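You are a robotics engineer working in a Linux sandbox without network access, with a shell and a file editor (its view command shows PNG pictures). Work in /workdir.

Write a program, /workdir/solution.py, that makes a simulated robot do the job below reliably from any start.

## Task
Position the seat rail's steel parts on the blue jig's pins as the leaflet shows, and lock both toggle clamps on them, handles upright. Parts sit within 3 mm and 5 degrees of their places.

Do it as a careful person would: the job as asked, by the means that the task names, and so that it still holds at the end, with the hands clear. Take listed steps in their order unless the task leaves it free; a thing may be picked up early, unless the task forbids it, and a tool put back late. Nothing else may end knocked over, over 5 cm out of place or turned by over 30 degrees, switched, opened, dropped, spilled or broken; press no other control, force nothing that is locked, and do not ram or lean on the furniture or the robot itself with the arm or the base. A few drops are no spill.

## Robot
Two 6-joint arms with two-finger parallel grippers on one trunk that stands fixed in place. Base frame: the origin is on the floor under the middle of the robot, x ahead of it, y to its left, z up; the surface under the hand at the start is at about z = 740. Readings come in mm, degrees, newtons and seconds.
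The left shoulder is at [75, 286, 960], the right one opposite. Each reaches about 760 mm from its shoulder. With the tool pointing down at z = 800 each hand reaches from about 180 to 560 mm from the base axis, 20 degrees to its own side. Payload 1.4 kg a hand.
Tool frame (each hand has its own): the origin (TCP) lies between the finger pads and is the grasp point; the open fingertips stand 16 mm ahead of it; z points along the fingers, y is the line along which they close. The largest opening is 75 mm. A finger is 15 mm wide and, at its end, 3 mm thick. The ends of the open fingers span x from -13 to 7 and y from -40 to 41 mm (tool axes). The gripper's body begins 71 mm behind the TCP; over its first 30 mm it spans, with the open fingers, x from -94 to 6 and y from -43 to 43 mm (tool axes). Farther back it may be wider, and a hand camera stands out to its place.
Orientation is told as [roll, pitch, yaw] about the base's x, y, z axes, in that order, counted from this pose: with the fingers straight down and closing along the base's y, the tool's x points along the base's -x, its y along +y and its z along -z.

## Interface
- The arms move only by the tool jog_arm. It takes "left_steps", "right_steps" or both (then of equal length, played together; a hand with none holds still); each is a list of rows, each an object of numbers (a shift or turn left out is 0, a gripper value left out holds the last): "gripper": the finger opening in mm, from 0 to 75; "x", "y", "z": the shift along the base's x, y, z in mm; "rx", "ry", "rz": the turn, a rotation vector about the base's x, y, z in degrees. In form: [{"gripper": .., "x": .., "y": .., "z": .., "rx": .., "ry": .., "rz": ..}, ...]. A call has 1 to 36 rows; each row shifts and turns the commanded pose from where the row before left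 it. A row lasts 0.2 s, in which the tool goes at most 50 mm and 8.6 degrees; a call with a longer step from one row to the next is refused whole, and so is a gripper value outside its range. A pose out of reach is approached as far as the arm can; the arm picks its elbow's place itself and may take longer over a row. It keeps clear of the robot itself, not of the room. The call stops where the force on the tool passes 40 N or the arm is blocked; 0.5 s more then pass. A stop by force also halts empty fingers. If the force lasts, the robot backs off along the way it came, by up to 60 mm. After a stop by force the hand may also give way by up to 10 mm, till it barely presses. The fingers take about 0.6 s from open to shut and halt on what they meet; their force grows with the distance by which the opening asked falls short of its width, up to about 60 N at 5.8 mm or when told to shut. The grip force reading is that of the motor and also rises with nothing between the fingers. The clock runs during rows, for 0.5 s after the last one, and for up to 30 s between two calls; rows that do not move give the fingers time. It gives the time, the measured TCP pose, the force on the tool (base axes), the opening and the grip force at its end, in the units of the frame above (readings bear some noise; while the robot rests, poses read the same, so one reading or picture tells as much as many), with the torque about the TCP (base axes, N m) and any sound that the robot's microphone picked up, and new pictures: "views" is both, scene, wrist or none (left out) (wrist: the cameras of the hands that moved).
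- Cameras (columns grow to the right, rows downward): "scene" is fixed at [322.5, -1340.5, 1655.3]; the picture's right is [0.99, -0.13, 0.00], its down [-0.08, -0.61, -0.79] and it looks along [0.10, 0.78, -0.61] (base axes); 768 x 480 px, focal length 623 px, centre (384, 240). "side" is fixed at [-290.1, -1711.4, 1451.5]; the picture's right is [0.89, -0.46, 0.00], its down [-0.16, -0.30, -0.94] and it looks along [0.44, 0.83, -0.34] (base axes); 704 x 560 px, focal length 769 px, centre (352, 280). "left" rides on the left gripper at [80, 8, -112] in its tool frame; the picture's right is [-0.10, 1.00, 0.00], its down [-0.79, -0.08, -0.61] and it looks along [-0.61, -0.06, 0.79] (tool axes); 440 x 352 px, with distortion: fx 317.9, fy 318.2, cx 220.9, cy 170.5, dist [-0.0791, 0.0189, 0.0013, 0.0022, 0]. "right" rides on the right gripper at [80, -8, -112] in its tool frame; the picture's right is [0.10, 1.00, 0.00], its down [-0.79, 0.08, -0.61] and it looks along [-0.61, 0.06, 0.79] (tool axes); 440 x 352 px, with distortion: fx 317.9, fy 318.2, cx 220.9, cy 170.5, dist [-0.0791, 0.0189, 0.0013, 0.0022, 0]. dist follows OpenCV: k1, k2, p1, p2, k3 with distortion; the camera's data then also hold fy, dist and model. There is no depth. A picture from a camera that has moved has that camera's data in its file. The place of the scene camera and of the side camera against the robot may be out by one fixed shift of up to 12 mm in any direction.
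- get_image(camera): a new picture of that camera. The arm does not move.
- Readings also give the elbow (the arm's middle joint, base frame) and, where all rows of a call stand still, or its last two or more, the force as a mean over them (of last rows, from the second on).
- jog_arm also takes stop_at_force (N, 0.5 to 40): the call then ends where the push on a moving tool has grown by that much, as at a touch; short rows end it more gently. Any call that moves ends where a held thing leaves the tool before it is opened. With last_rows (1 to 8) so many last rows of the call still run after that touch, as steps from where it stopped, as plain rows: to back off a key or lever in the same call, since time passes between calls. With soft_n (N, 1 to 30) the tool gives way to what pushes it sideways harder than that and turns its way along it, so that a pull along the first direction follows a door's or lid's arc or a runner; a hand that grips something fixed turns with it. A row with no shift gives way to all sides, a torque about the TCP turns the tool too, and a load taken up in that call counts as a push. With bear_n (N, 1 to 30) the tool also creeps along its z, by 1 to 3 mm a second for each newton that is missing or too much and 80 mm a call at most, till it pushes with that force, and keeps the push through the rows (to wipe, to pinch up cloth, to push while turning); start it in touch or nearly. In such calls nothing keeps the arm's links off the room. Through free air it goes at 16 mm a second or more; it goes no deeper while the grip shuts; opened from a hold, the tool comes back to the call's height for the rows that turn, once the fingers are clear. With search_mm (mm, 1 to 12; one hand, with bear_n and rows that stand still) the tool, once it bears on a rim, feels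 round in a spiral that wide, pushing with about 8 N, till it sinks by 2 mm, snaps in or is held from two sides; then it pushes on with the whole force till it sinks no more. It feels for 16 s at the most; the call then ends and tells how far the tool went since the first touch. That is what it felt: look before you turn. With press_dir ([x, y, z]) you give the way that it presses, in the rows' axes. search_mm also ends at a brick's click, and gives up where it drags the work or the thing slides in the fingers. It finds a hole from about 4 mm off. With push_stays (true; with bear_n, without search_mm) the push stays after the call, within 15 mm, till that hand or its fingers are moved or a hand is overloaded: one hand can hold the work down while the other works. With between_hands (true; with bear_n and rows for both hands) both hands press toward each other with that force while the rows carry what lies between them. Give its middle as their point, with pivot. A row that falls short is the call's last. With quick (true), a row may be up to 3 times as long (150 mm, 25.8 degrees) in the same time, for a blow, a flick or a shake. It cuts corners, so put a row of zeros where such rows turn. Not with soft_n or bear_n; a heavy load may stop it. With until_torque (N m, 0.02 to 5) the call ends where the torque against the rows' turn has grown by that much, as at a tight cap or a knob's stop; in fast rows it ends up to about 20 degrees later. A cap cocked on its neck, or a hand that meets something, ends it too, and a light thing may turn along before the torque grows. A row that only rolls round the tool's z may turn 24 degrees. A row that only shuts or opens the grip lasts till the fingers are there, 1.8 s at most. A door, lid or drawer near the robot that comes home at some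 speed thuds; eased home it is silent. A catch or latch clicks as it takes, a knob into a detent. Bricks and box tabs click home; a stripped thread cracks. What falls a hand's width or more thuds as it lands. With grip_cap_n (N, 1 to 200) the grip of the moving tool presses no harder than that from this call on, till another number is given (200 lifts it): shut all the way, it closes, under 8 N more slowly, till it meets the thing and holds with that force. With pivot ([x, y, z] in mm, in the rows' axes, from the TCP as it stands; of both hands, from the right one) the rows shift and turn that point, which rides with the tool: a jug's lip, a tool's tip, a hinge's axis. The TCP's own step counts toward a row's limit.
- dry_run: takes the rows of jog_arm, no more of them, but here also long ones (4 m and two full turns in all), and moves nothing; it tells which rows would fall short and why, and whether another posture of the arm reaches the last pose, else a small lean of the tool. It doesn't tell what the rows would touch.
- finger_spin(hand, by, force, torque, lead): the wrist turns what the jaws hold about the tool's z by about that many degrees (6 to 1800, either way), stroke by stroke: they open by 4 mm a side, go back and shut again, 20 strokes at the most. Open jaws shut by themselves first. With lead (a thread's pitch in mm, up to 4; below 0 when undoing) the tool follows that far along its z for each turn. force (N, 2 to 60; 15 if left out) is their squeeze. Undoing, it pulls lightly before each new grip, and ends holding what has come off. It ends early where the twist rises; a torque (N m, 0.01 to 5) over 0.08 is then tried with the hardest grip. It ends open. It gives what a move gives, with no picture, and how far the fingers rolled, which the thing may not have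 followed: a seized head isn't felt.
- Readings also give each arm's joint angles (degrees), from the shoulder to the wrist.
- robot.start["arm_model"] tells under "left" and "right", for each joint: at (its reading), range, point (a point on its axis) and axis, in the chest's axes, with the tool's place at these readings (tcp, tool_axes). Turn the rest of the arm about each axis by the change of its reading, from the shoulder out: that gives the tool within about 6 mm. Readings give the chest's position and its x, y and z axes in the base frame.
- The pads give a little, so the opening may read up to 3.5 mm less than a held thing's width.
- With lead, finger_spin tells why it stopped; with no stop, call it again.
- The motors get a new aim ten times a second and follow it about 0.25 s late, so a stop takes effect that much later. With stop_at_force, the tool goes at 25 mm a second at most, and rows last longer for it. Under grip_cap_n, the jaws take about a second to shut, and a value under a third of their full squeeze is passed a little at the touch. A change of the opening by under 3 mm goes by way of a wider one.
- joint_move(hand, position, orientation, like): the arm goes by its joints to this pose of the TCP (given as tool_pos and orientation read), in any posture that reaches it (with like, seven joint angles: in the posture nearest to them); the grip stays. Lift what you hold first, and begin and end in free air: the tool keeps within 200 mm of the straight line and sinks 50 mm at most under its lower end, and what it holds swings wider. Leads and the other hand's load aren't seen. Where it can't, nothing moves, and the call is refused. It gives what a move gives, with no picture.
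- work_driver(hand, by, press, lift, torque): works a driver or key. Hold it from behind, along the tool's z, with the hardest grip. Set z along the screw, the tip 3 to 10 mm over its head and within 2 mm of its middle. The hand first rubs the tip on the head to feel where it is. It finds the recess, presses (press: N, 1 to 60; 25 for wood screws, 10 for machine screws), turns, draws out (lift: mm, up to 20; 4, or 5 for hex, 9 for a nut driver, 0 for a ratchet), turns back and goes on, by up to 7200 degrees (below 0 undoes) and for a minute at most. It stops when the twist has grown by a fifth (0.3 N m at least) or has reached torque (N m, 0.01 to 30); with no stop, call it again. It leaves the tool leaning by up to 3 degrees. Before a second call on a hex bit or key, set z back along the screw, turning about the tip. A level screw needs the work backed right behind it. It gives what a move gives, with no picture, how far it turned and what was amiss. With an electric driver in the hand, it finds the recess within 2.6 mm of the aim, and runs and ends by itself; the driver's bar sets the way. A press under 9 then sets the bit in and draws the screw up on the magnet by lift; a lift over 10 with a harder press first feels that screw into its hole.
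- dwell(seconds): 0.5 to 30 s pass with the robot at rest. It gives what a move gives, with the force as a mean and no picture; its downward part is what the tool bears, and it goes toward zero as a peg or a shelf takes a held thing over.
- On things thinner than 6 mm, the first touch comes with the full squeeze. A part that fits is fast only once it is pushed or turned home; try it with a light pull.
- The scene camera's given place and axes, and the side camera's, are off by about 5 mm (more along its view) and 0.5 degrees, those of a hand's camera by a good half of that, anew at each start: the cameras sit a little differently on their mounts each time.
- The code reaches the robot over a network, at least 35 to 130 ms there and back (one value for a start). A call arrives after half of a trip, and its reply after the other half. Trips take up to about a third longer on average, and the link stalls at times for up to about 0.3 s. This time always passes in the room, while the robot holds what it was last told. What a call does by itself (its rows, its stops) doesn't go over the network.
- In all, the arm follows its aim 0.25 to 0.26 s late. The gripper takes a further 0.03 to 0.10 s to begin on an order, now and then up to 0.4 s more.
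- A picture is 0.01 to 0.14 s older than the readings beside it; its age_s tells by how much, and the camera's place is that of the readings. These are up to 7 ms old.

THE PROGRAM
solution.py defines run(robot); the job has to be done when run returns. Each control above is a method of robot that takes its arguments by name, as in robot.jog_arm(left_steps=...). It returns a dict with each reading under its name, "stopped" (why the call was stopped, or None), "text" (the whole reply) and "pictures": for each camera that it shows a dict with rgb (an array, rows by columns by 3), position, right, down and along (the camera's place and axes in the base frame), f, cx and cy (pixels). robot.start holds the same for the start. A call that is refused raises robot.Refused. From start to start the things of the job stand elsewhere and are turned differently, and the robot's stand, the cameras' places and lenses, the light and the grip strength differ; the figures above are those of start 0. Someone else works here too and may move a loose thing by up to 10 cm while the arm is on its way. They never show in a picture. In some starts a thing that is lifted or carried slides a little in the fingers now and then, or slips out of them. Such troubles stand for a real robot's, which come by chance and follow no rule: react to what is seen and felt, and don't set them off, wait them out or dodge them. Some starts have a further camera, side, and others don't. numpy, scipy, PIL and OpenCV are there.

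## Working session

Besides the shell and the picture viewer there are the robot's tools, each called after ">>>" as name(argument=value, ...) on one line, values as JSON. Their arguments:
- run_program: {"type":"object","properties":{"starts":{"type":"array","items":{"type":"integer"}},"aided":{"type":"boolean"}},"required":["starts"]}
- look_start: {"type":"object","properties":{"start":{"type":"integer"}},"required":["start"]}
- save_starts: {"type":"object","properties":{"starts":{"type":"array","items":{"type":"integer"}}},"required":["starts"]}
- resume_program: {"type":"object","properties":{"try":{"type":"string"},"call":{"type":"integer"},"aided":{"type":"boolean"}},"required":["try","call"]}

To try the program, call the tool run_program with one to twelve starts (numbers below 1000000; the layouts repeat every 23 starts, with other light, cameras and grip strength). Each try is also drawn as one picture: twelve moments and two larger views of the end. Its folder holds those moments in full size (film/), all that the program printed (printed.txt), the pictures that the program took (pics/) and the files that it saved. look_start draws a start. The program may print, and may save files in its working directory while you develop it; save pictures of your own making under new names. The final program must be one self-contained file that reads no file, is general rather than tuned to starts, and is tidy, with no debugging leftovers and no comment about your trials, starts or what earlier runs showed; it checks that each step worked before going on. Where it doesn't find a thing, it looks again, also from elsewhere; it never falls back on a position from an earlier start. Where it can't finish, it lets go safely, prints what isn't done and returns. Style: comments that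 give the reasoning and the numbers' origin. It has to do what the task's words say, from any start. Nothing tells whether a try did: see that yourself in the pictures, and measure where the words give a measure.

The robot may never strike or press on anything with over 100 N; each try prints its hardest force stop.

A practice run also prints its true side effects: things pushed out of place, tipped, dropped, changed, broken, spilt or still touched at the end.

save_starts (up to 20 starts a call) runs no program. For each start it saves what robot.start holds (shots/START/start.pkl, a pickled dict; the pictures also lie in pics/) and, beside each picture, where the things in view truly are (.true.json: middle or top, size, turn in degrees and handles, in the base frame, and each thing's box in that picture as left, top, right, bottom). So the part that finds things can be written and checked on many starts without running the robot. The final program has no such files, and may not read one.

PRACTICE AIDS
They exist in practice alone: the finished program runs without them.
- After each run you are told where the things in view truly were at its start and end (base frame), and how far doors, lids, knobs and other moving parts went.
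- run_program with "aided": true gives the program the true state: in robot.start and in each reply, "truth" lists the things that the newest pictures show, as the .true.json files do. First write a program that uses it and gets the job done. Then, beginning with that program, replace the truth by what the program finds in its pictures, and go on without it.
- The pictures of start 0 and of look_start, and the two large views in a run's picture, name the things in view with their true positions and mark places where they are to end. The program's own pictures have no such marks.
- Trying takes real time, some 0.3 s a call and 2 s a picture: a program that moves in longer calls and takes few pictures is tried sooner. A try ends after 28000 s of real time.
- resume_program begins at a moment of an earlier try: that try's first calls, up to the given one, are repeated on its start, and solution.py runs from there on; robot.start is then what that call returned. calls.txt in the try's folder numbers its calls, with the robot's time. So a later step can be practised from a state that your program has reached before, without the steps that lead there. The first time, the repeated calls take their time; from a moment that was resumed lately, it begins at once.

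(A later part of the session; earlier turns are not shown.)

>>> run_program(starts=[10,26,19], aided=true)

```text
start 10: the program ran to its end; ended at 1043 s after 423 calls; force stops 0; side effects: none; picture: runs/033_start10/film.png
truly, at the start (base frame, mm): deep rail channel middle [358.0, 92.0, 753.0], turned 75.0 degrees; shallow closing panel middle [286.0, -630.0, 748.0], turned 85.0 degrees; dark bulkhead middle [274.0, -382.0, 751.0], turned -86.0 degrees; weld nut middle [203.0, -7.0, 745.0], turned -28.0 degrees; seat bracket middle [617.0, -13.0, 759.0], turned 42.0 degrees; dark bulkhead middle [284.0, -241.0, 751.0], turned 48.0 degrees; weld nut middle [201.0, -197.0, 745.0], turned -141.0 degrees; seat bracket middle [392.0, -548.0, 759.0], turned 116.0 degrees; belt bracket middle [268.0, -165.0, 757.0], turned -166.0 degrees; yellow toggle clamp arm middle [432.0, -409.0, 891.0], turned to 88.0 degrees (shut -3.0, open 91.0); yellow toggle clamp middle [432.0, -473.0, 851.0], turned to 88.0 degrees (shut 0.0, open 88.0); red toggle clamp arm middle [432.0, -90.0, 891.0], turned to 88.0 degrees (shut -3.0, open 91.0); red toggle clamp middle [432.0, -27.0, 851.0], turned to 88.0 degrees (shut 0.0, open 88.0)
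truly, at the end (base frame, mm): deep rail channel middle [358.0, 92.0, 753.0], turned 75.0 degrees; shallow closing panel middle [366.0, -630.0, 748.0], turned 91.0 degrees; dark bulkhead middle [274.0, -382.0, 751.0], turned -86.0 degrees; weld nut middle [203.0, -7.0, 745.0], turned -28.0 degrees; seat bracket middle [617.0, -13.0, 759.0], turned 42.0 degrees; dark bulkhead middle [284.0, -241.0, 751.0], turned 48.0 degrees; weld nut middle [201.0, -197.0, 745.0], turned -141.0 degrees; seat bracket middle [436.0, -553.0, 759.0], turned 96.0 degrees; belt bracket middle [268.0, -165.0, 757.0], turned -166.0 degrees; yellow toggle clamp middle [432.0, -473.0, 851.0], turned to 88.0 degrees (shut 0.0, open 88.0); yellow toggle clamp arm middle [432.0, -409.0, 891.0], turned to 88.0 degrees (shut -3.0, open 91.0); leaflet middle [691.0, -367.0, 873.0], turned -96.0 degrees
truly, parts that move: yellow toggle clamp arm turns from -3 (shut) to 91 (open) degrees: 88 at the start, 88 to 88 on the way, 88 at the end; yellow toggle clamp turns from 0 (shut) to 88 (open) degrees: 88 at the start, 88 to 88 on the way, 88 at the end; red toggle clamp arm turns from -3 (shut) to 91 (open) degrees: 88 at the start, 88 to 88 on the way, 88 at the end; red toggle clamp turns from 0 (shut) to 88 (open) degrees: 88 at the start, 88 to 88 on the way, 88 at the end

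start 26: the program ran to its end; ended at 742 s after 308 calls; force stops 0; side effects: none; picture: runs/033_start26/film.png
truly, at the start (base frame, mm): deep rail channel middle [313.0, 16.0, 753.0], turned -91.0 degrees; shallow closing panel middle [319.0, -491.0, 748.0], turned -91.0 degrees; dark bulkhead middle [376.0, -215.0, 751.0], turned -139.0 degrees; weld nut middle [285.0, -310.0, 745.0], turned -166.0 degrees; seat bracket middle [596.0, 82.0, 759.0], turned 61.0 degrees; dark bulkhead middle [266.0, -196.0, 751.0], turned 35.0 degrees; weld nut middle [400.0, 31.0, 745.0], turned -17.0 degrees; seat bracket middle [460.0, -486.0, 759.0], turned -63.0 degrees; belt bracket middle [355.0, -324.0, 757.0], turned -69.0 degrees; yellow toggle clamp arm middle [482.0, -359.0, 891.0], turned to 88.0 degrees (shut -3.0, open 91.0); red toggle clamp arm middle [482.0, -40.0, 891.0], turned to 88.0 degrees (shut -3.0, open 91.0); red toggle clamp middle [482.0, 23.0, 851.0], turned to 88.0 degrees (shut 0.0, open 88.0); yellow toggle clamp middle [482.0, -423.0, 851.0], turned to 88.0 degrees (shut 0.0, open 88.0); leaflet middle [717.0, -317.0, 873.0], turned -93.0 degrees
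truly, at the end (base frame, mm): deep rail channel middle [313.0, 16.0, 753.0], turned -91.0 degrees; shallow closing panel middle [389.0, -491.0, 748.0], turned -82.0 degrees; dark bulkhead middle [376.0, -215.0, 751.0], turned -139.0 degrees; weld nut middle [285.0, -310.0, 745.0], turned -166.0 degrees; seat bracket middle [596.0, 82.0, 759.0], turned 61.0 degrees; dark bulkhead middle [266.0, -196.0, 751.0], turned 35.0 degrees; weld nut middle [400.0, 31.0, 745.0], turned -17.0 degrees; seat bracket middle [465.0, -486.0, 759.0], turned -66.0 degrees; belt bracket middle [355.0, -324.0, 757.0], turned -69.0 degrees; yellow toggle clamp middle [482.0, -423.0, 851.0], turned to 88.0 degrees (shut 0.0, open 88.0); yellow toggle clamp arm middle [482.0, -359.0, 891.0], turned to 88.0 degrees (shut -3.0, open 91.0); leaflet middle [717.0, -317.0, 873.0], turned -93.0 degrees
truly, parts that move: yellow toggle clamp arm turns from -3 (shut) to 91 (open) degrees: 88 at the start, 88 to 88 on the way, 88 at the end; red toggle clamp arm turns from -3 (shut) to 91 (open) degrees: 88 at the start, 88 to 88 on the way, 88 at the end; red toggle clamp turns from 0 (shut) to 88 (open) degrees: 88 at the start, 88 to 88 on the way, 88 at the end; yellow toggle clamp turns from 0 (shut) to 88 (open) degrees: 88 at the start, 88 to 88 on the way, 88 at the end

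start 19: the program ran to its end; ended at 1056 s after 425 calls; force stops 0; side effects: none; picture: runs/033_start19/film.png
truly, at the start (base frame, mm): deep rail channel middle [351.0, 122.0, 753.0], turned -3.0 degrees; shallow closing panel middle [395.0, -522.0, 748.0], turned 68.0 degrees; dark bulkhead middle [602.0, 111.0, 751.0], turned 71.0 degrees; weld nut middle [376.0, -71.0, 745.0], turned 105.0 degrees; seat bracket middle [464.0, 240.0, 759.0], turned -133.0 degrees; dark bulkhead middle [279.0, -179.0, 751.0], turned 112.0 degrees; weld nut middle [268.0, -3.0, 745.0], turned -24.0 degrees; seat bracket middle [572.0, -515.0, 759.0], turned 161.0 degrees; belt bracket middle [315.0, -345.0, 757.0], turned 157.0 degrees; red toggle clamp middle [482.0, 73.0, 851.0], turned to 88.0 degrees (shut 0.0, open 88.0); red toggle clamp arm middle [482.0, 9.0, 891.0], turned to 88.0 degrees (shut -3.0, open 91.0); yellow toggle clamp arm middle [482.0, -309.0, 891.0], turned to 88.0 degrees (shut -3.0, open 91.0); yellow toggle clamp middle [482.0, -373.0, 851.0], turned to 88.0 degrees (shut 0.0, open 88.0)
truly, at the end (base frame, mm): deep rail channel middle [351.0, 122.0, 753.0], turned -3.0 degrees; shallow closing panel middle [416.0, -521.0, 748.0], turned 72.0 degrees; dark bulkhead middle [602.0, 111.0, 751.0], turned 71.0 degrees; weld nut middle [376.0, -71.0, 745.0], turned 105.0 degrees; seat bracket middle [464.0, 240.0, 759.0], turned -133.0 degrees; dark bulkhead middle [279.0, -179.0, 751.0], turned 112.0 degrees; weld nut middle [268.0, -3.0, 745.0], turned -24.0 degrees; seat bracket middle [572.0, -515.0, 759.0], turned 161.0 degrees; belt bracket middle [315.0, -345.0, 757.0], turned 157.0 degrees; yellow toggle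 clamp middle [482.0, -373.0, 851.0], turned to 88.0 degrees (shut 0.0, open 88.0); yellow toggle clamp arm middle [482.0, -309.0, 891.0], turned to 88.0 degrees (shut -3.0, open 91.0); red toggle clamp middle [482.0, 73.0, 851.0], turned to 88.0 degrees (shut 0.0, open 88.0)
truly, parts that move: red toggle clamp turns from 0 (shut) to 88 (open) degrees: 88 at the start, 88 to 88 on the way, 88 at the end; red toggle clamp arm turns from -3 (shut) to 91 (open) degrees: 88 at the start, 88 to 88 on the way, 88 at the end; yellow toggle clamp arm turns from -3 (shut) to 91 (open) degrees: 88 at the start, 88 to 88 on the way, 88 at the end; yellow toggle clamp turns from 0 (shut) to 88 (open) degrees: 88 at the start, 88 to 88 on the way, 88 at the end
```

```bash
cd /workdir; ls; ls runs | tail -20; cat tmp/x7.py; cat tmp/t1.py; python3 tmp/t1.py 033
```

```text
dev
pics
runs
shots
solution.py
src
start0
tmp
027_start15
027_start18
027_start19
027_start26
027_start28
027_start7
027_start8
028_start26
029_start26
030_start26
031_start26
032_start10
032_start11
032_start15
032_start19
032_start26
032_start7
033_start10
033_start19
033_start26
TRIALS=[(200,'A',3,0),(200,'A',4,0)]+[(f,'E',l,o) for o in (0,12) for l in (6,9,3) for f in (200,35,20)]+[(f,'E',6,o) for o in (-12,22,-22) for f in (200,35)]
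def experiment(job, robot):
    room, belief = job.room, job.belief
    job.survey([PANEL]); part=next(p for p in room.parts if p.kind is PANEL)
    sps={h:Space(room,h,skip=[part]) for h in HANDS}
    def mk(flip,p,h,o):
        if p=='A': return shift(0,0,15.4-h)@pose(rz(flipA)@DOWN)@shift(*-(FINGERTIP-(h/2,0,0)))
        w=24.55-(0.3+66*math.sin(math.radians(h))-1.6)*0.225
        return shift((42-w)/2,o,0.3+33*math.sin(math.radians(h)))@pose(ry(h)@rz(90+flip)@DOWN)@shift(*-FINGERTIP)
    cost=lambda hand,flip,p,h=6,o=0: sps[hand].cost([shift(z=z)@room.place(part)@mk(flip,p,h,o) for z in (4,60)],hand_balls(75))
    hand,flip=min(((h,f) for h in HANDS for f in (0,180)),key=lambda a:cost(*a,'E')); arm=job.arms[hand]
    flipA=0; c0=cost(hand,0,'A',3); flipA=180; flipA=180*(cost(hand,0,'A',3)<c0)
    job.use(hand); job.look_at(hand,part,(room.place(part)@mk(flip,'A',3,0))[:3,:3],105)
    def tr():
        t=robot.get_image(camera=hand)['truth']; t=t['things'] if isinstance(t,dict) else t
        return next((x for x in t if 'panel' in x['name']),None)
    t0=tr(); P0=room.place(part); res=[]; was=None
    for n,(f,p,h,o) in enumerate(TRIALS):
        if cost(hand,flip,p,h,o)>=BLOCKED: continue
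        aim=lambda z: shift(z=z)@room.place(part)@mk(flip,p,h,o)
        out=dict(f=f,p=p,h=h,o=o,stage='come')
        try:
            if p!=was or p=='A' or n%4==0:
                job.look_at(hand,part,aim(0)[:3,:3],105); job.travel(hand,belief.joints(hand,aim(35)),75); room.look(hand); was=p
                t0,P1=tr(),room.place(part)
            job.slide(hand,aim(18)); job.settle(hand,aim(18),FINGERTIP[None],(1,3) if p=='A' else (2,3))
            job.slide(hand,aim(7)); out['high']=[]
            for push in (0,2,4): arm.nudge(belief.joints(hand,aim(-push*(p=='E'))),shake=True); out['high'].append(round(job.miss(hand,aim(0),FINGERTIP[None])[1],1))
            out['miss']=untwist(inv(aim(0))@belief.tool(hand)).round(1).tolist(); z0=belief.tool(hand)[2,3]
            arm.play([arm.aim]*5,0,grip_cap_n=f); out['gap']=[arm.gap]; out['F']=_D.last[hand+'_gripper_force']; out['rose']=round(belief.tool(hand)[2,3]-z0,1); out['stage']='lift'
            if arm.gap<50: raise Setback('miss')
            arm.load=PANEL.weight,np.array([0,0,10.]); T=belief.tool(hand)
            job.slide(hand,shift(z=22)@T); out['gap'].append(arm.gap); out['stage']='jerk'
            q=arm.q.copy(); up=belief.joints(hand,shift(z=55)@T); b=arm.bias(q)
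            for k in range(2): arm.play([up+b,up+b,q+b,q+b,up+b,q+b,q+b+(0,0,0,4,0,0),q+b-(0,0,0,4,0,0),q+b+(0,0,0,0,4,0),q+b-(0,0,0,0,4,0),q+b,q+b]); out['gap'].append(arm.gap)
            t=tr(); out['tilt']=t and t['tilt']; out['sank']=t and round(belief.tool(hand)[2,3]-z0-(t['centre'][2]-t0['centre'][2]),1); out['stage']='held'
            job.slide(hand,shift(z=12)@P0@mk(flip,p,h,o)); job.slide(hand,shift(z=1)@P0@mk(flip,p,h,o))
        except Setback as e: out['why']=str(e)[:60]
        try:
            arm.grip(75); job.slide(hand,shift(z=25)@belief.tool(hand))
        except Setback: pass
        res.append(out); _save('res.pkl',res)
        t=tr()
        if t is None or t['tilt']>2: print('ended',n,t); break
        d=(t['yaw']-t0['yaw']+90)%180-90
        belief.put(part,shift(*(np.array(t['centre'])-t0['centre'])*(1,1,0))@P1@pose(rz(d)),[1,1,.3,.1,.1,1])
import pickle,glob,sys,collections
R={f.split('/')[1][9:]:pickle.load(open(f,'rb')) for f in sorted(glob.glob(f'runs/{sys.argv[1]}_*/res.pkl'))}
keys=[]
for r in R.values():
    for o in r:
        k=(o['f'],o['p'],o['h'],o['o'])
        if k not in keys: keys.append(k)
print(' '*18,*[f'{s:22s}' for s in R])
for k in keys:
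    row=[]
    for r in R.values():
        os=[o for o in r if (o['f'],o['p'],o['h'],o['o'])==k]
        if not os: row.append(' '*22); continue
        o=os[0]; g=o.get('gap',[0])
        row.append(f"{o['stage'].upper() if o['stage']!='held' else 'ok':4s} {g[0]:.1f}" + (f" {g[-1]-g[0]:+.1f} s{o['sank']:.0f} t{o['tilt']}" if o['stage']=='held' and o['sank'] is not None else ''))
    print(f'{str(k):18s}',*[f'{x:22s}' for x in row])
                   10                     19                     26                    
(200, 'A', 3, 0)   ok   70.3 -0.5 s1 t1   JERK 71.1              ok   71.9 -2.0 s2 t8  
(200, 'A', 4, 0)   JERK 70.9              ok   71.5 -1.9 s1 t8   ok   71.9 -0.5 s-0 t1 
(200, 'E', 6, 0)   LIFT 64.7              LIFT 64.7              LIFT 64.7             
(35, 'E', 6, 0)    LIFT 65.2              LIFT 65.1              LIFT 64.7             
(20, 'E', 6, 0)    LIFT 65.2              LIFT 65.5              LIFT 65.5             
(200, 'E', 9, 0)   LIFT 45.9              LIFT 46.5              LIFT 46.0             
(35, 'E', 9, 0)    LIFT 64.8              COME 0.0               LIFT 64.7             
(20, 'E', 9, 0)    LIFT 65.1              LIFT 64.9              LIFT 64.7             
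(200, 'E', 3, 0)   LIFT 65.6              LIFT 65.2              LIFT 65.5             
(35, 'E', 3, 0)    LIFT 66.0              LIFT 65.7              LIFT 65.8             
(20, 'E', 3, 0)    LIFT 66.0              LIFT 65.8              LIFT 66.2             
(200, 'E', 6, 12)  LIFT 64.9              LIFT 64.5              LIFT 64.7             
(35, 'E', 6, 12)   LIFT 65.3              LIFT 64.7              LIFT 65.2             
(20, 'E', 6, 12)   LIFT 65.4              LIFT 65.3                                    
(200, 'E', 9, 12)  COME 0.0               LIFT 46.2                                    
(35, 'E', 9, 12)   LIFT 64.7              LIFT 64.2                                    
(20, 'E', 9, 12)   LIFT 64.8              LIFT 64.8                                    
(200, 'E', 3, 12)  LIFT 65.8              LIFT 65.5              LIFT 65.5             
(35, 'E', 3, 12)   LIFT 65.7              LIFT 65.7                                    
(20, 'E', 3, 12)   LIFT 66.2              LIFT 65.6                                    
(200, 'E', 6, -12) LIFT 65.2              LIFT 64.7              LIFT 64.9             
(35, 'E', 6, -12)  LIFT 65.4              LIFT 65.0              LIFT 65.0             
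(200, 'E', 6, 22)  LIFT 64.9              LIFT 64.7                                    
(35, 'E', 6, 22)   LIFT 64.9              LIFT 64.4                                    
(200, 'E', 6, -22) LIFT 65.2              LIFT 64.6              LIFT 64.9             
(35, 'E', 6, -22)  LIFT 64.9              LIFT 65.2              LIFT 65.2             
```

```bash
cd /workdir; wc -l src/*; cat src/p1*; cat src/p2*; cat src/p3*
```

```text
   155 src/p1_geometry.py
   125 src/p2_shapes.py
   185 src/p3_kinds.py
   242 src/p4_vision.py
   143 src/p5_belief.py
   121 src/p6_arm.py
   222 src/p7_room.py
   401 src/p8_plan.py
   372 src/p9_job.py
  1966 total
"""Load the seat rail's steel parts on the blue jig's pins and lock both toggle clamps.

The arms are soft and truly lie up to 6 degrees from where they are read, while a
hole has to meet its pin within 3 mm. So everything is done by sight:

* Wire models of the fingers, the jig and the parts are fitted to the edges in the
  pictures, and one Kalman filter turns these fits into the places of the things and
  the errors of the arms and cameras.
* For each part a grip is chosen that is within reach and clear both where the part
  lies and on its pins. Where there is none, the part is first set down elsewhere.
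* Every step is checked in a new picture before the next one begins.

Units are mm and degrees; a pose is a 4 x 4 matrix.
"""
import contextlib
import functools
import itertools
import math

import cv2
import numpy as np
from scipy.sparse.csgraph import dijkstra
from scipy.spatial import ConvexHull
from scipy.spatial.distance import cdist

TABLE_Z = 740.0  # from the robot's data sheet; the filter takes up the last millimetres
HANDS = ("right", "left")
SIDE = {"right": 1.0, "left": -1.0}  # the left arm is the mirror image of the right one
RANDOM = np.random.default_rng(0)
UP = np.array([0.0, 0.0, 1.0])


# ---------------------------------------------------------------------------- poses

def rx(angle):
    c, s = math.cos(math.radians(angle)), math.sin(math.radians(angle))
    return np.array([[1, 0, 0], [0, c, -s], [0, s, c]])


def ry(angle):
    c, s = math.cos(math.radians(angle)), math.sin(math.radians(angle))
    return np.array([[c, 0, s], [0, 1, 0], [-s, 0, c]])


def rz(angle):
    c, s = math.cos(math.radians(angle)), math.sin(math.radians(angle))
    return np.array([[c, -s, 0], [s, c, 0], [0, 0, 1]])


def pose(R=None, p=(0, 0, 0)):
    T = np.eye(4)
    T[:3, 3] = p
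    if R is not None:
        T[:3, :3] = R
    return T


def shift(x=0.0, y=0.0, z=0.0):
    return pose(None, (x, y, z))


def lying(x, y, yaw):
    """The pose of a thing that lies on the table."""
    return pose(rz(yaw), (x, y, TABLE_Z))


def inv(T):
    return pose(T[:3, :3].T, -T[:3, :3].T @ T[:3, 3])


def carry(T, points):
    return points @ T[:3, :3].T + T[:3, 3]


def twist(v):
    """The pose for a shift and a rotation vector."""
    return pose(cv2.Rodrigues(np.radians(np.array(v[3:6], float)))[0], v[:3])


def untwist(T):
    """The shift and the rotation vector of a pose that is turned by well under 180 degrees."""
    axis = np.array([T[2, 1] - T[1, 2], T[0, 2] - T[2, 0], T[1, 0] - T[0, 1]]) / 2
    sine = np.linalg.norm(axis)
    angle = math.degrees(math.atan2(sine, (np.trace(T[:3, :3]) - 1) / 2))
    return np.concatenate([T[:3, 3], axis * (angle / sine if sine > 1e-12 else 0.0)])


def unit(v):
    return v / (np.linalg.norm(v, axis=-1, keepdims=True) + 1e-12)


def apart(A, B):
    return np.linalg.norm(A[:3, 3] - B[:3, 3])


# ------------------------------------------------------------------------ kinematics
# The link sizes and joint ranges are those of the robot's arm model, written in closed
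# form: joint 1 swings the arm's plane, joints 2 to 4 bend in it, 5 and 6 tilt and roll.

DOWN = np.diag([-1.0, 1.0, -1.0])  # the tool's axes at orientation [0, 0, 0]
UPPER_ARM, FOREARM, FOREARM_BEND, WRIST = 264.0, 252.24, 13.76, 74.0
WRIST_TO_TCP = np.array([44.0, 0.0, 166.3])
# The ranges, less 3 degrees for the friction that a command has to overcome. The elbow
# is straight at 13.8 degrees, where a small step of the tool would need a large one of it.
JOINT_MIN = np.array([-120.0, -60.0, 27.0, -85.0, 15.0, -114.0])
JOINT_MAX = np.array([120.0, 115.0, 165.0, 85.0, 165.0, 114.0])


def arm_points(hand, q):
    """Shoulder, elbow, end of the forearm and wrist centre."""
    angles = np.radians([90.0, q[1], q[1] + q[2] - FOREARM_BEND, q[1] + q[2] + q[3]])
    lengths = np.array([20.0, UPPER_ARM, FOREARM, WRIST])
    out, up = np.cumsum(lengths * np.sin(angles)), np.cumsum(lengths * np.cos(angles))
    swing = math.radians(SIDE[hand] * q[0])
    return np.array([60 + out * math.cos(swing), out * math.sin(swing) - 300 * SIDE[hand], 960 + up]).T


def forward(hand, q):
    s = SIDE[hand]
    R = rz(s * q[0]) @ ry(q[1] + q[2] + q[3] - 180) @ rx(s * (90 - q[4])) @ DOWN @ rz(s * q[5])
    return pose(R, arm_points(hand, q)[3] + R @ WRIST_TO_TCP)


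def inverse(hand, T):
    """The joint angles (elbow up) for a pose or an array of poses; the arm is stretched out where it is too far."""
    s = SIDE[hand]
    x, y, z = (T[..., :3, 3] - T[..., :3, :3] @ WRIST_TO_TCP - (60, -300 * s, 960)).T
    span, (Rx, Ry, Rz) = np.hypot(x, y), (T[..., :3, :3] @ DOWN).T
    sideways = [(x * axis[1] - y * axis[0]) / span for axis in (Rx, Ry, Rz)]  # out of the arm's plane
    tilt, roll = np.arctan2(-sideways[2], np.hypot(*sideways[:2])), np.arctan2(*sideways[:2])
    bend = np.arctan2((x * Rz[0] + y * Rz[1]) / span, Rz[2]) + np.pi
    out, up = span - 20 - WRIST * np.sin(bend), z - WRIST * np.cos(bend)
    fold = np.arccos(np.clip((out ** 2 + up ** 2 - UPPER_ARM ** 2 - FOREARM ** 2) / (2 * UPPER_ARM * FOREARM), -1, 1))
    shoulder = np.arctan2(out, up) - np.arctan2(FOREARM * np.sin(fold), UPPER_ARM + FOREARM * np.cos(fold))
    q = np.degrees([s * np.arctan2(y, x), shoulder, fold, bend - shoulder - fold, -s * tilt, -s * roll]).T
    return q + (0, 0, FOREARM_BEND, -FOREARM_BEND, 90, 0)


def levers(q):
    """Measures of how far out the arm's weight hangs from joints 2 to 5."""
    upper, fore, wrist, tilt = np.sin(np.radians([q[1], q[1] + q[2] - FOREARM_BEND, q[1] + q[2] + q[3], q[4] - 90]))
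    return np.array([upper + 0.6 * fore + 0.2 * wrist, fore + 0.4 * wrist, wrist, tilt])


def leeway(q):
    """How far the joints are from the nearest end of their ranges; below 0 out of reach."""
    return np.minimum(q - JOINT_MIN, JOINT_MAX - q).min(-1)


def read_joints(reply, hand):
    """Joint angles from the tool's pose, which is read more finely than they are."""
    roll, pitch, yaw = reply[hand + "_orientation"]
    return inverse(hand, pose(rz(yaw) @ ry(pitch) @ rx(roll) @ DOWN, reply[hand + "_tool_pos"]))


# ---------------------------------------------------------------------------- shapes

SHEET = 1.6  # thickness of the steel


def box(x0, x1, y0, y1, z0, z1):
    return np.array(list(itertools.product((x0, x1), (y0, y1), (z0, z1))), float)


def lathe(y, profile, sides=12):
    """An upright round body on the y axis, from (radius, height) pairs."""
    a = np.arange(sides) * 2 * np.pi / sides
    return np.vstack([np.c_[r * np.cos(a), y + r * np.sin(a), np.full(sides, z)] for r, z in profile])


def slab(half_x, outline):
    """A body that is a (y, z) outline drawn out along x."""
    return np.array([[x, y, z] for x in (-half_x, half_x) for y, z in outline], float)


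def ear(y0, y1, half_x, z0, z1, cut):
    """An upright plate across the rail, with its top corners cut off."""
    outline = ((half_x, z0), (half_x, z1 - cut), (half_x - cut, z1))
    return np.array([[s * x, y, z] for y in (y0, y1) for s in (-1, 1) for x, z in outline], float)


def hat(y0, y1, web, foot, brim=None):
    """A sheet folded along y: a level web, two sloping walls and, with a brim, two flanges.

    web and foot are (outer half width, height of the underside) at the two ends of a wall.
    """
    (x0, z0), (x1, z1) = web, foot
    ends = ((x0, z0 + SHEET), (x1, z1)) if z1 > z0 else ((x0, z0), (x1, z1 + (SHEET if brim else 0)))
    wall = np.array([[x - d, y, z] for x, z in ends for d in (0, SHEET) for y in (y0, y1)])
    flange = [box(x1 - SHEET, brim, y0, y1, z1, z1 + SHEET)] if brim else []
    return [box(-x0, x0, y0, y1, z0, z0 + SHEET)] + both_sides([wall] + flange)


def rim(centre, radius, normal=(0, 0, 1)):
    """The outline of a hole, in a face that looks along z or y."""
    a = np.arange(17) * np.pi / 8
    second = np.cross(normal, (1, 0, 0))
    return centre + radius * (np.outer(np.cos(a), (1, 0, 0)) + np.outer(np.sin(a), second)), np.array(normal, float)


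def both_ends(solids):
    return solids + [V * (1, -1, 1) for V in solids]


def both_sides(solids):
    return solids + [V * (-1, 1, 1) for V in solids]


class Body:
    """A union of convex solids, each given by its corners."""

    def __init__(self, solids):
        self.solids = solids
        self.hulls = [ConvexHull(V) for V in solids]
        faces = [h.equations[np.unique(h.equations.round(4), axis=0, return_index=True)[1]] for h in self.hulls]
        self.planes = np.vstack(faces).astype(np.float32)
        self.starts = np.cumsum([0] + [len(f) for f in faces[:-1]])
        corners = np.vstack(solids)
        self.low, self.high = corners.min(0), corners.max(0)
        self.middle, self.radius = (self.low + self.high) / 2, np.linalg.norm(self.high - self.low) / 2

    def distance(self, points):
        """At most the distance of each point from the body; below 0 inside it."""
        heights = self.planes[:, :3] @ points.T.astype(np.float32) + self.planes[:, 3:]
        return np.min([h.max(0) for h in np.split(heights, self.starts[1:])], axis=0)

    def hides(self, eye, points):
        """Whether the body lies between the eye and each point."""
        rays = points - eye
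        length = np.linalg.norm(rays, axis=1, keepdims=True)
        rate = (rays / length).astype(np.float32) @ self.planes[:, :3].T
        rate[np.abs(rate) < 1e-7] = 1e-7
        t = -(self.planes[:, :3] @ eye + self.planes[:, 3] + 0.05).astype(np.float32) / rate
        enter = np.maximum.reduceat(np.where(rate < 0, t, 0), self.starts, axis=1)
        leave = np.minimum.reduceat(np.where(rate > 0, t, 1e6), self.starts, axis=1)
        return ((enter < leave) & (enter < length - 0.6)).any(1)

    def skin(self, step):
        """Points on the surface, about one step apart."""
        points = list(self.solids)
        for V, hull in zip(self.solids, self.hulls):
            for corners in V[hull.simplices]:
                n = int(np.linalg.norm(corners - np.roll(corners, 1, 0), axis=1).max() / step * 2) + 1
                weights = [(i, j, n - i - j) for i in range(n + 1) for j in range(n + 1 - i)]
                points.append(np.array(weights) @ corners / n)
        points = np.vstack(points)
        return points[np.unique(np.rint(points / step), axis=0, return_index=True)[1]]


class Wire:
    """Sample points along the edges that a body shows in a picture."""

    ROUND, SHARP, DRAWN = range(3)  # seen only as an outline; a fold; a hole or a mark

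    def __init__(self, body, curves, step):
        edges = [(a, b, n, n, self.DRAWN) for V, n in curves for a, b in zip(V, V[1:])]
        for V, hull in zip(body.solids, body.hulls):
            normals = hull.equations[:, :3]
            for face, (corners, neighbours) in enumerate(zip(V[hull.simplices], hull.neighbors)):
                for k, other in enumerate(neighbours):
                    flatness = normals[face] @ normals[other]
                    if other > face and flatness < 0.999:
                        edges.append((corners[k - 1], corners[k - 2], normals[face], normals[other],
                                      self.ROUND if flatness > 0.8 else self.SHARP))
        a, b, n1, n2, sort = map(np.array, zip(*edges))
        length = np.linalg.norm(b - a, axis=1)
        count = np.ceil(length / step).astype(int)
        k = np.repeat(np.arange(len(a)), count)
        along = np.concatenate([(np.arange(c) + 0.5) / c for c in count])
        points, ways = a[k] + along[:, None] * (b - a)[k], unit(b - a)[k]
        # Where two solids join flush, half or all of a small circle round the edge is metal.
        metal = sum(body.distance(points + 0.2 * (math.cos(t) * n1[k] + math.sin(t) * np.cross(ways, n1[k]))) < 0
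                    for t in (np.arange(8) + 0.5) * np.pi / 4)
        real = (sort[k] != self.SHARP) | ((metal != 4) & (metal < 7))
        self.points, self.ways, self.n1, self.n2, self.sort, self.span = (
            v[real] for v in (points, ways, n1[k], n2[k], sort[k], (length / count)[k]))
        # A hole's outline is seen halfway through the sheet; whether it shows is tested on the face.
        self.probes = self.points + self.n1 * (self.sort == self.DRAWN)[:, None] * SHEET / 2


class Kind:
    """What is known of one sort of thing, in its own frame: y along the rail, z up from the table.

    colour: which colour map marks it. symmetry: the turn that leaves it looking the same.
    holes: the lower mouths of the holes that have to meet the pins.
    pinches: where the fingertips can hold it, as (spot, turn of the closing axis from y, width, skew, force).
    The jaws may come askew by up to skew degrees and lean by half that; closing, they square the part to themselves.
    """

    def __init__(self, name, solids, curves=(), colour="steel", symmetry=360, holes=(), pinches=(), step=2.0, marks=None, fringe=None):
        self.name, self.colour, self.pinches = name, colour, pinches
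        self.turns = [pose(rz(angle)) for angle in range(0, 360, symmetry)]
        self.holes = np.array(holes, float)
        self.body = Body(solids)
        self.wire = Wire(self.body, curves, step)
        self.skin = self.body.skin(3 * step)
        volumes = [hull.volume for hull in self.body.hulls]
        self.weight = 7.7e-5 * sum(volumes)  # newtons, of steel
        self.centre = np.average([V.mean(0) for V in solids], axis=0, weights=volumes)
        # How far off (mm and degrees) it may be when it has only been noticed on the table, or nudged.
        # A long thing looks much the same when shifted along itself.
        size = (self.body.high - self.body.low)[:2]
        self.spread = np.r_[np.minimum(4 + size ** 2 / 2000, 30), 0.3, 0.1, 0.1, 1 + 270 / self.body.radius]
        # For the search: spots that show its colour, and spots of bare table round it.
        self.marks = RANDOM.permutation(self.skin if marks is None else marks)[:60]
        (x0, y0, _), (x1, y1, _) = self.body.low - 2 - 2 * step, self.body.high + 2 + 2 * step
        corners = np.array([(x0, y0, 0), (x1, y0, 0), (x1, y1, 0), (x0, y1, 0)])
        self.fringe = np.vstack(np.linspace(corners, np.roll(corners, 1, 0), 10, endpoint=False)) if fringe is None else fringe


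def through(x, y, z, radius):
    """A hole in an upright sheet whose middle is at y."""
    return [rim((x, y, z), radius, (0, s, 0)) for s in (-1, 1)]


# All sizes below were measured by fitting these wire models to close pictures.
BLOCK_TOP, LONG_TIP, SHORT_TIP = 34.0, 90.0, 58.0
CHANNEL_DEPTH, PANEL_DEPTH, SKIRT = 24.2, 13.8, 11.2  # from underside to underside
# Limits for the grip, in newtons. Sloping walls are squeezed out of a full grip: the panel's hold from about 15 to 35 N.
FIRM, GENTLE = 200.0, 23.0

JIG = Kind(
    "jig",
    [box(-61, 61, -204, 204, 0, 12.1)]
    + both_ends([box(-22.7, 22.7, y - 9, y + 9, 12.1, BLOCK_TOP) for y in (22, 67, 108)]
                + [box(-23.4, 23.4, 143.5, 193, 12.1, 73.5)])
    + [lathe(y, [(8.05, 12.1), (8.05, 29.2)]) for y in (-90, -45, 0, 45, 90)]
    + [lathe(y, [(r, 29.2), (r, 78), (1.5, LONG_TIP)]) for y, r in ((-90, 5), (0, 4), (90, 5))]
    + [lathe(y, [(5, 29.2), (5, 47.5), (1.5, SHORT_TIP)]) for y in (-45, 45)],
    [(np.array([[x, y, 12.3] for x, y in ((-58.4, -65.4), (-58.4, 65.4), (-44, 65.4), (-44, -65.4), (-58.4, -65.4))]),
      np.array([0, 0, 1.0]))]  # the label
    + [rim((x, y, 13.2), 6.8) for x in (-47.7, 47.7) for y in (-191.2, 191.2)],  # the bolts
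    colour="blue", step=4.0, marks=[(x, y, 12) for x in (-54, -36, 36, 54) for y in range(-196, 197, 28)])

CHANNEL = Kind(
    "channel", hat(-120, 120, (26.45, 0), (28.9, CHANNEL_DEPTH), 42.1),
    [rim((0, y, SHEET / 2), r) for y, r in ((-90, 4.9), (-45, 6.75), (0, 6.75), (45, 6.75), (90, 4.9))],
    symmetry=180, holes=[(0, -90, 0), (0, 90, 0)], step=3.0,
    # Too wide for the jaws: they spread against the inner walls instead (a width below 0).
    pinches=[((0, y, 9), 90, -43, 8, FIRM) for y in (0, 22)])

PANEL = Kind(
    "panel", hat(-120, 120, (21.8, PANEL_DEPTH), (24.55, 0), 42),
    [rim((0, y, PANEL_DEPTH + SHEET / 2), r) for y, r in ((-90, 4.4), (-45, 11.3), (0, 4.9), (45, 11.3), (90, 4.4))],
    symmetry=180, holes=[(0, y, PANEL_DEPTH) for y in (-90, 90)], step=3.0,
    pinches=[((0, 0, 4.5), 90, 47, 8, GENTLE)])

BULKHEAD = Kind(
    "bulkhead",
    [box(-24.3, 24.3, -15.9, 18.8, 0, SHEET), ear(18.8, 20.4, 24.3, 0, 22.4, 5.9)],
    [rim((0, 0, SHEET / 2), 5.4)] + through(0, 19.6, 12.8, 4.9),
    colour="dark", holes=[(0, 0, 0)], pinches=[((x, 19.6, 8), 0, SHEET, 45, FIRM) for x in (-4, 0, 4)])

NUT = Kind(
    "nut", [lathe(0, [(10.9, 0), (10.9, 9.6)], sides=6)], [rim((0, 0, 9.6), 4.85)],
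    symmetry=60, holes=[(0, 0, 0)], pinches=[((0, 0, 2.5), 0, 19, 25, FIRM)], step=1.5)

SEAT = Kind(
    "seat bracket", hat(-20, 29.5, (23.6, SKIRT), (26.1, 0)) + [ear(-21.6, -20, 16.7, 10.6, 39.2, 5.9)],
    [rim((0, 0, SKIRT + SHEET / 2), 4.6)] + through(0, -20.8, 29, 5.2),
    holes=[(0, 0, SKIRT)], pinches=[((0, -20.8, 19), 0, SHEET, 45, FIRM), ((0, 2, 3), 90, 51, 15, GENTLE)])

BELT = Kind(
    "belt bracket", hat(-14.9, 14.9, (23.5, SKIRT), (25.8, 0)) + both_ends([ear(14.9, 16.5, 12.5, 10.6, 34.8, 5.8)]),
    [rim((0, 0, SKIRT + SHEET / 2), 3.7)] + through(0, -15.7, 24.8, 4.4) + through(0, 15.7, 24.8, 4.4),
    colour="yellow", symmetry=180, holes=[(0, 0, SKIRT)],
    pinches=[((0, 0, 15), 0, 33, 20, FIRM), ((0, 0, 3), 90, 50, 15, GENTLE), ((0, 15.7, 22), 0, SHEET, 45, FIRM)])


def on_board(spots):
    """Points of the leaflet from (across, up its face); it leans back by 29.6 degrees from its foot line."""
    return np.array([(0.494 * up, across, 0.869 * up) for across, up in spots])


LEAFLET = Kind(
    "leaflet", [np.vstack([on_board(itertools.product((-213, 213), (0, 305))) + (d, 0, 0) for d in (0, 1.5)])],
    [(on_board([(-10, 19.5), (-193.4, 19.5), (-193.4, 74.3), (-10, 74.3), (-10, 19.5)]), np.array([-0.869, 0, 0.494]))],  # its dark plan view
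    colour="white", step=7.0, marks=on_board(itertools.product(range(-200, 201, 50), (8, 100, 190, 295))),
    fringe=np.vstack([on_board(itertools.product((-230, 230), range(0, 200, 25))), [(-18, y, 0) for y in range(-210, 211, 30)]]))

# The leaflet's order, and each part's places as (pin, height, turn, the pin's tip): bulkheads
# with their walls outward, seat brackets with their lugs toward the middle.
PANEL_Z = BLOCK_TOP + CHANNEL_DEPTH + SHEET
BRACKET_Z = PANEL_Z + PANEL_DEPTH + SHEET - SKIRT
STEPS = [
    (CHANNEL, [(0, BLOCK_TOP, 0, LONG_TIP)]),
    (BULKHEAD, [(45, BLOCK_TOP + SHEET, 0, SHORT_TIP), (-45, BLOCK_TOP + SHEET, 180, SHORT_TIP)]),
    (NUT, [(45, BLOCK_TOP + 2 * SHEET, 0, SHORT_TIP), (-45, BLOCK_TOP + 2 * SHEET, 0, SHORT_TIP)]),
    (PANEL, [(0, PANEL_Z, 0, LONG_TIP)]),
    (SEAT, [(90, BRACKET_Z, 0, LONG_TIP), (-90, BRACKET_Z, 180, LONG_TIP)]),
    (BELT, [(0, BRACKET_Z, 0, LONG_TIP)]),
]

# A toggle clamp's moving parts when locked, about its axle: grip, lever, arm, spindle and pad.
CLAMP = Kind(
    "clamp", [lathe(0, [(7.5, 53), (8.6, 96), (5, 98.5)]), box(-6.3, 6.3, -7, 7, 9, 53), box(-6.5, 6.5, -64.5, -14, -4.5, 4.5),
              lathe(-55, [(2.4, -22), (2.4, 15)]), lathe(-55, [(8.5, -30), (8.5, -22)])], step=2.5)
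CLAMP_FOOT = Body([slab(12, [(-17, -35), (26, -35), (-9, 9), (15, 9)])])
CLAMP_AXLES = [pose(rz(turn)) @ shift(0, 165, 108) for turn in (0, 180)]
CLAMP_OPEN = 88.0  # from upright, outward
HANDLE, HANDLE_AT = 17.0, 80.0  # the grip's thickness, and its middle from the axle
PINCH = np.array([-3.0, 0.0, 6.0])  # the spot between the pads that holds it

# The robot's own shelf under its shoulders, with the 8 mm that the robot itself keeps from it.
SHELF = Body([box(-88, 168, -463, 463, 817, 903)])

# The gripper in the tool frame. A finger is a wedge: (z, back, front, thickness) from the tip up.
FINGER_LEVELS = [(16.2, -7.7, 6.7, 2.4), (-10, -32, 6, 7.5), (-48, -72, 5, 25), (-60, -88, 4.6, 26.5)]
FINGER = [np.array([[x, y, z] for z, back, front, thick in pair for x in (back, front) for y in (0, thick)])
          for pair in zip(FINGER_LEVELS, FINGER_LEVELS[1:])]
FINGERTIP, HALF_TIP = np.array([-0.5, 0.0, 16.2]), 7.2
PALM = Body([box(-94, 6, -43, 43, -84, -60), box(-94, -70, -18, 18, -114, -84)])


def balls(points, radius):
    return np.c_[points, np.broadcast_to(radius, len(points))]


def carry_balls(T, cloud):
    return balls(carry(T, cloud[:, :3]), cloud[:, 3])


# For the clearance tests the hand is a cloud of balls (x, y, z, radius). The farther from the
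# fingertips, the less exact is the model, and the more room the balls add to it.
FINGER_BALLS = np.vstack([balls(Body([V]).skin(step), room) for V, step, room in zip(FINGER, (5, 9, 20), (0, 1.5, 4))])
BODY_BALLS = np.vstack([balls(PALM.skin(15), 5), balls(np.linspace((-44, 0, -110), (-44, 0, -185), 4), 37),  # palm and motors
                        balls(np.linspace((0, 0, -122), (65, 0, -122), 6), 14), balls([(87, -8, -122), (87, 8, -122)], 23)])  # the camera on its stalk
ROUGH_BALLS = np.array([(-35, 0, -50, 90), (-44, 0, -160, 55), (20, 0, -122, 30), (80, 0, -122, 40)])  # a hand that is kept well away from


def camera_mount(hand):
    """The hand camera in the tool frame, from the robot's data sheet."""
    s = SIDE[hand]
    U, _, Vt = np.linalg.svd(np.c_[[0.1 * s, 1, 0], [-0.79, 0.08 * s, -0.61], [-0.61, 0.06 * s, 0.79]])
    return pose(U @ Vt, (80, -8 * s, -112))


MOUNT = {hand: camera_mount(hand) for hand in HANDS}


def finger_pair(points, gap):
    """Points or balls of one finger, for both at this opening."""
    across = np.arange(points.shape[1]) == 1
    out = points + across * gap / 2
    return [out, np.where(across, -out, out)]


def clearance(body, T, cloud):
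    """How near a cloud of balls comes to a body at T."""
    return (body.distance(carry(inv(T), cloud[:, :3])) - cloud[:, 3]).min(initial=math.inf)


@functools.lru_cache(maxsize=64)
def hand_balls(gap):
    return np.vstack(finger_pair(FINGER_BALLS, gap) + [BODY_BALLS])


def link_balls(hand, q):
    """Six balls each for the arm's column, upper arm and forearm, and one for the wrist's motor."""
    shoulder, elbow, end, wrist = arm_points(hand, q)
    links = (((60, -300 * SIDE[hand], 895), shoulder, 48), (shoulder, elbow, 40), (elbow, end, 42))
    motor = wrist + rz(SIDE[hand] * q[0]) @ ry(q[1] + q[2] + q[3]) @ (-60, 0, 0)
    return np.vstack([balls(np.linspace(a, b, 6), r) for a, b, r in links] + [np.append(motor, 45)])
```

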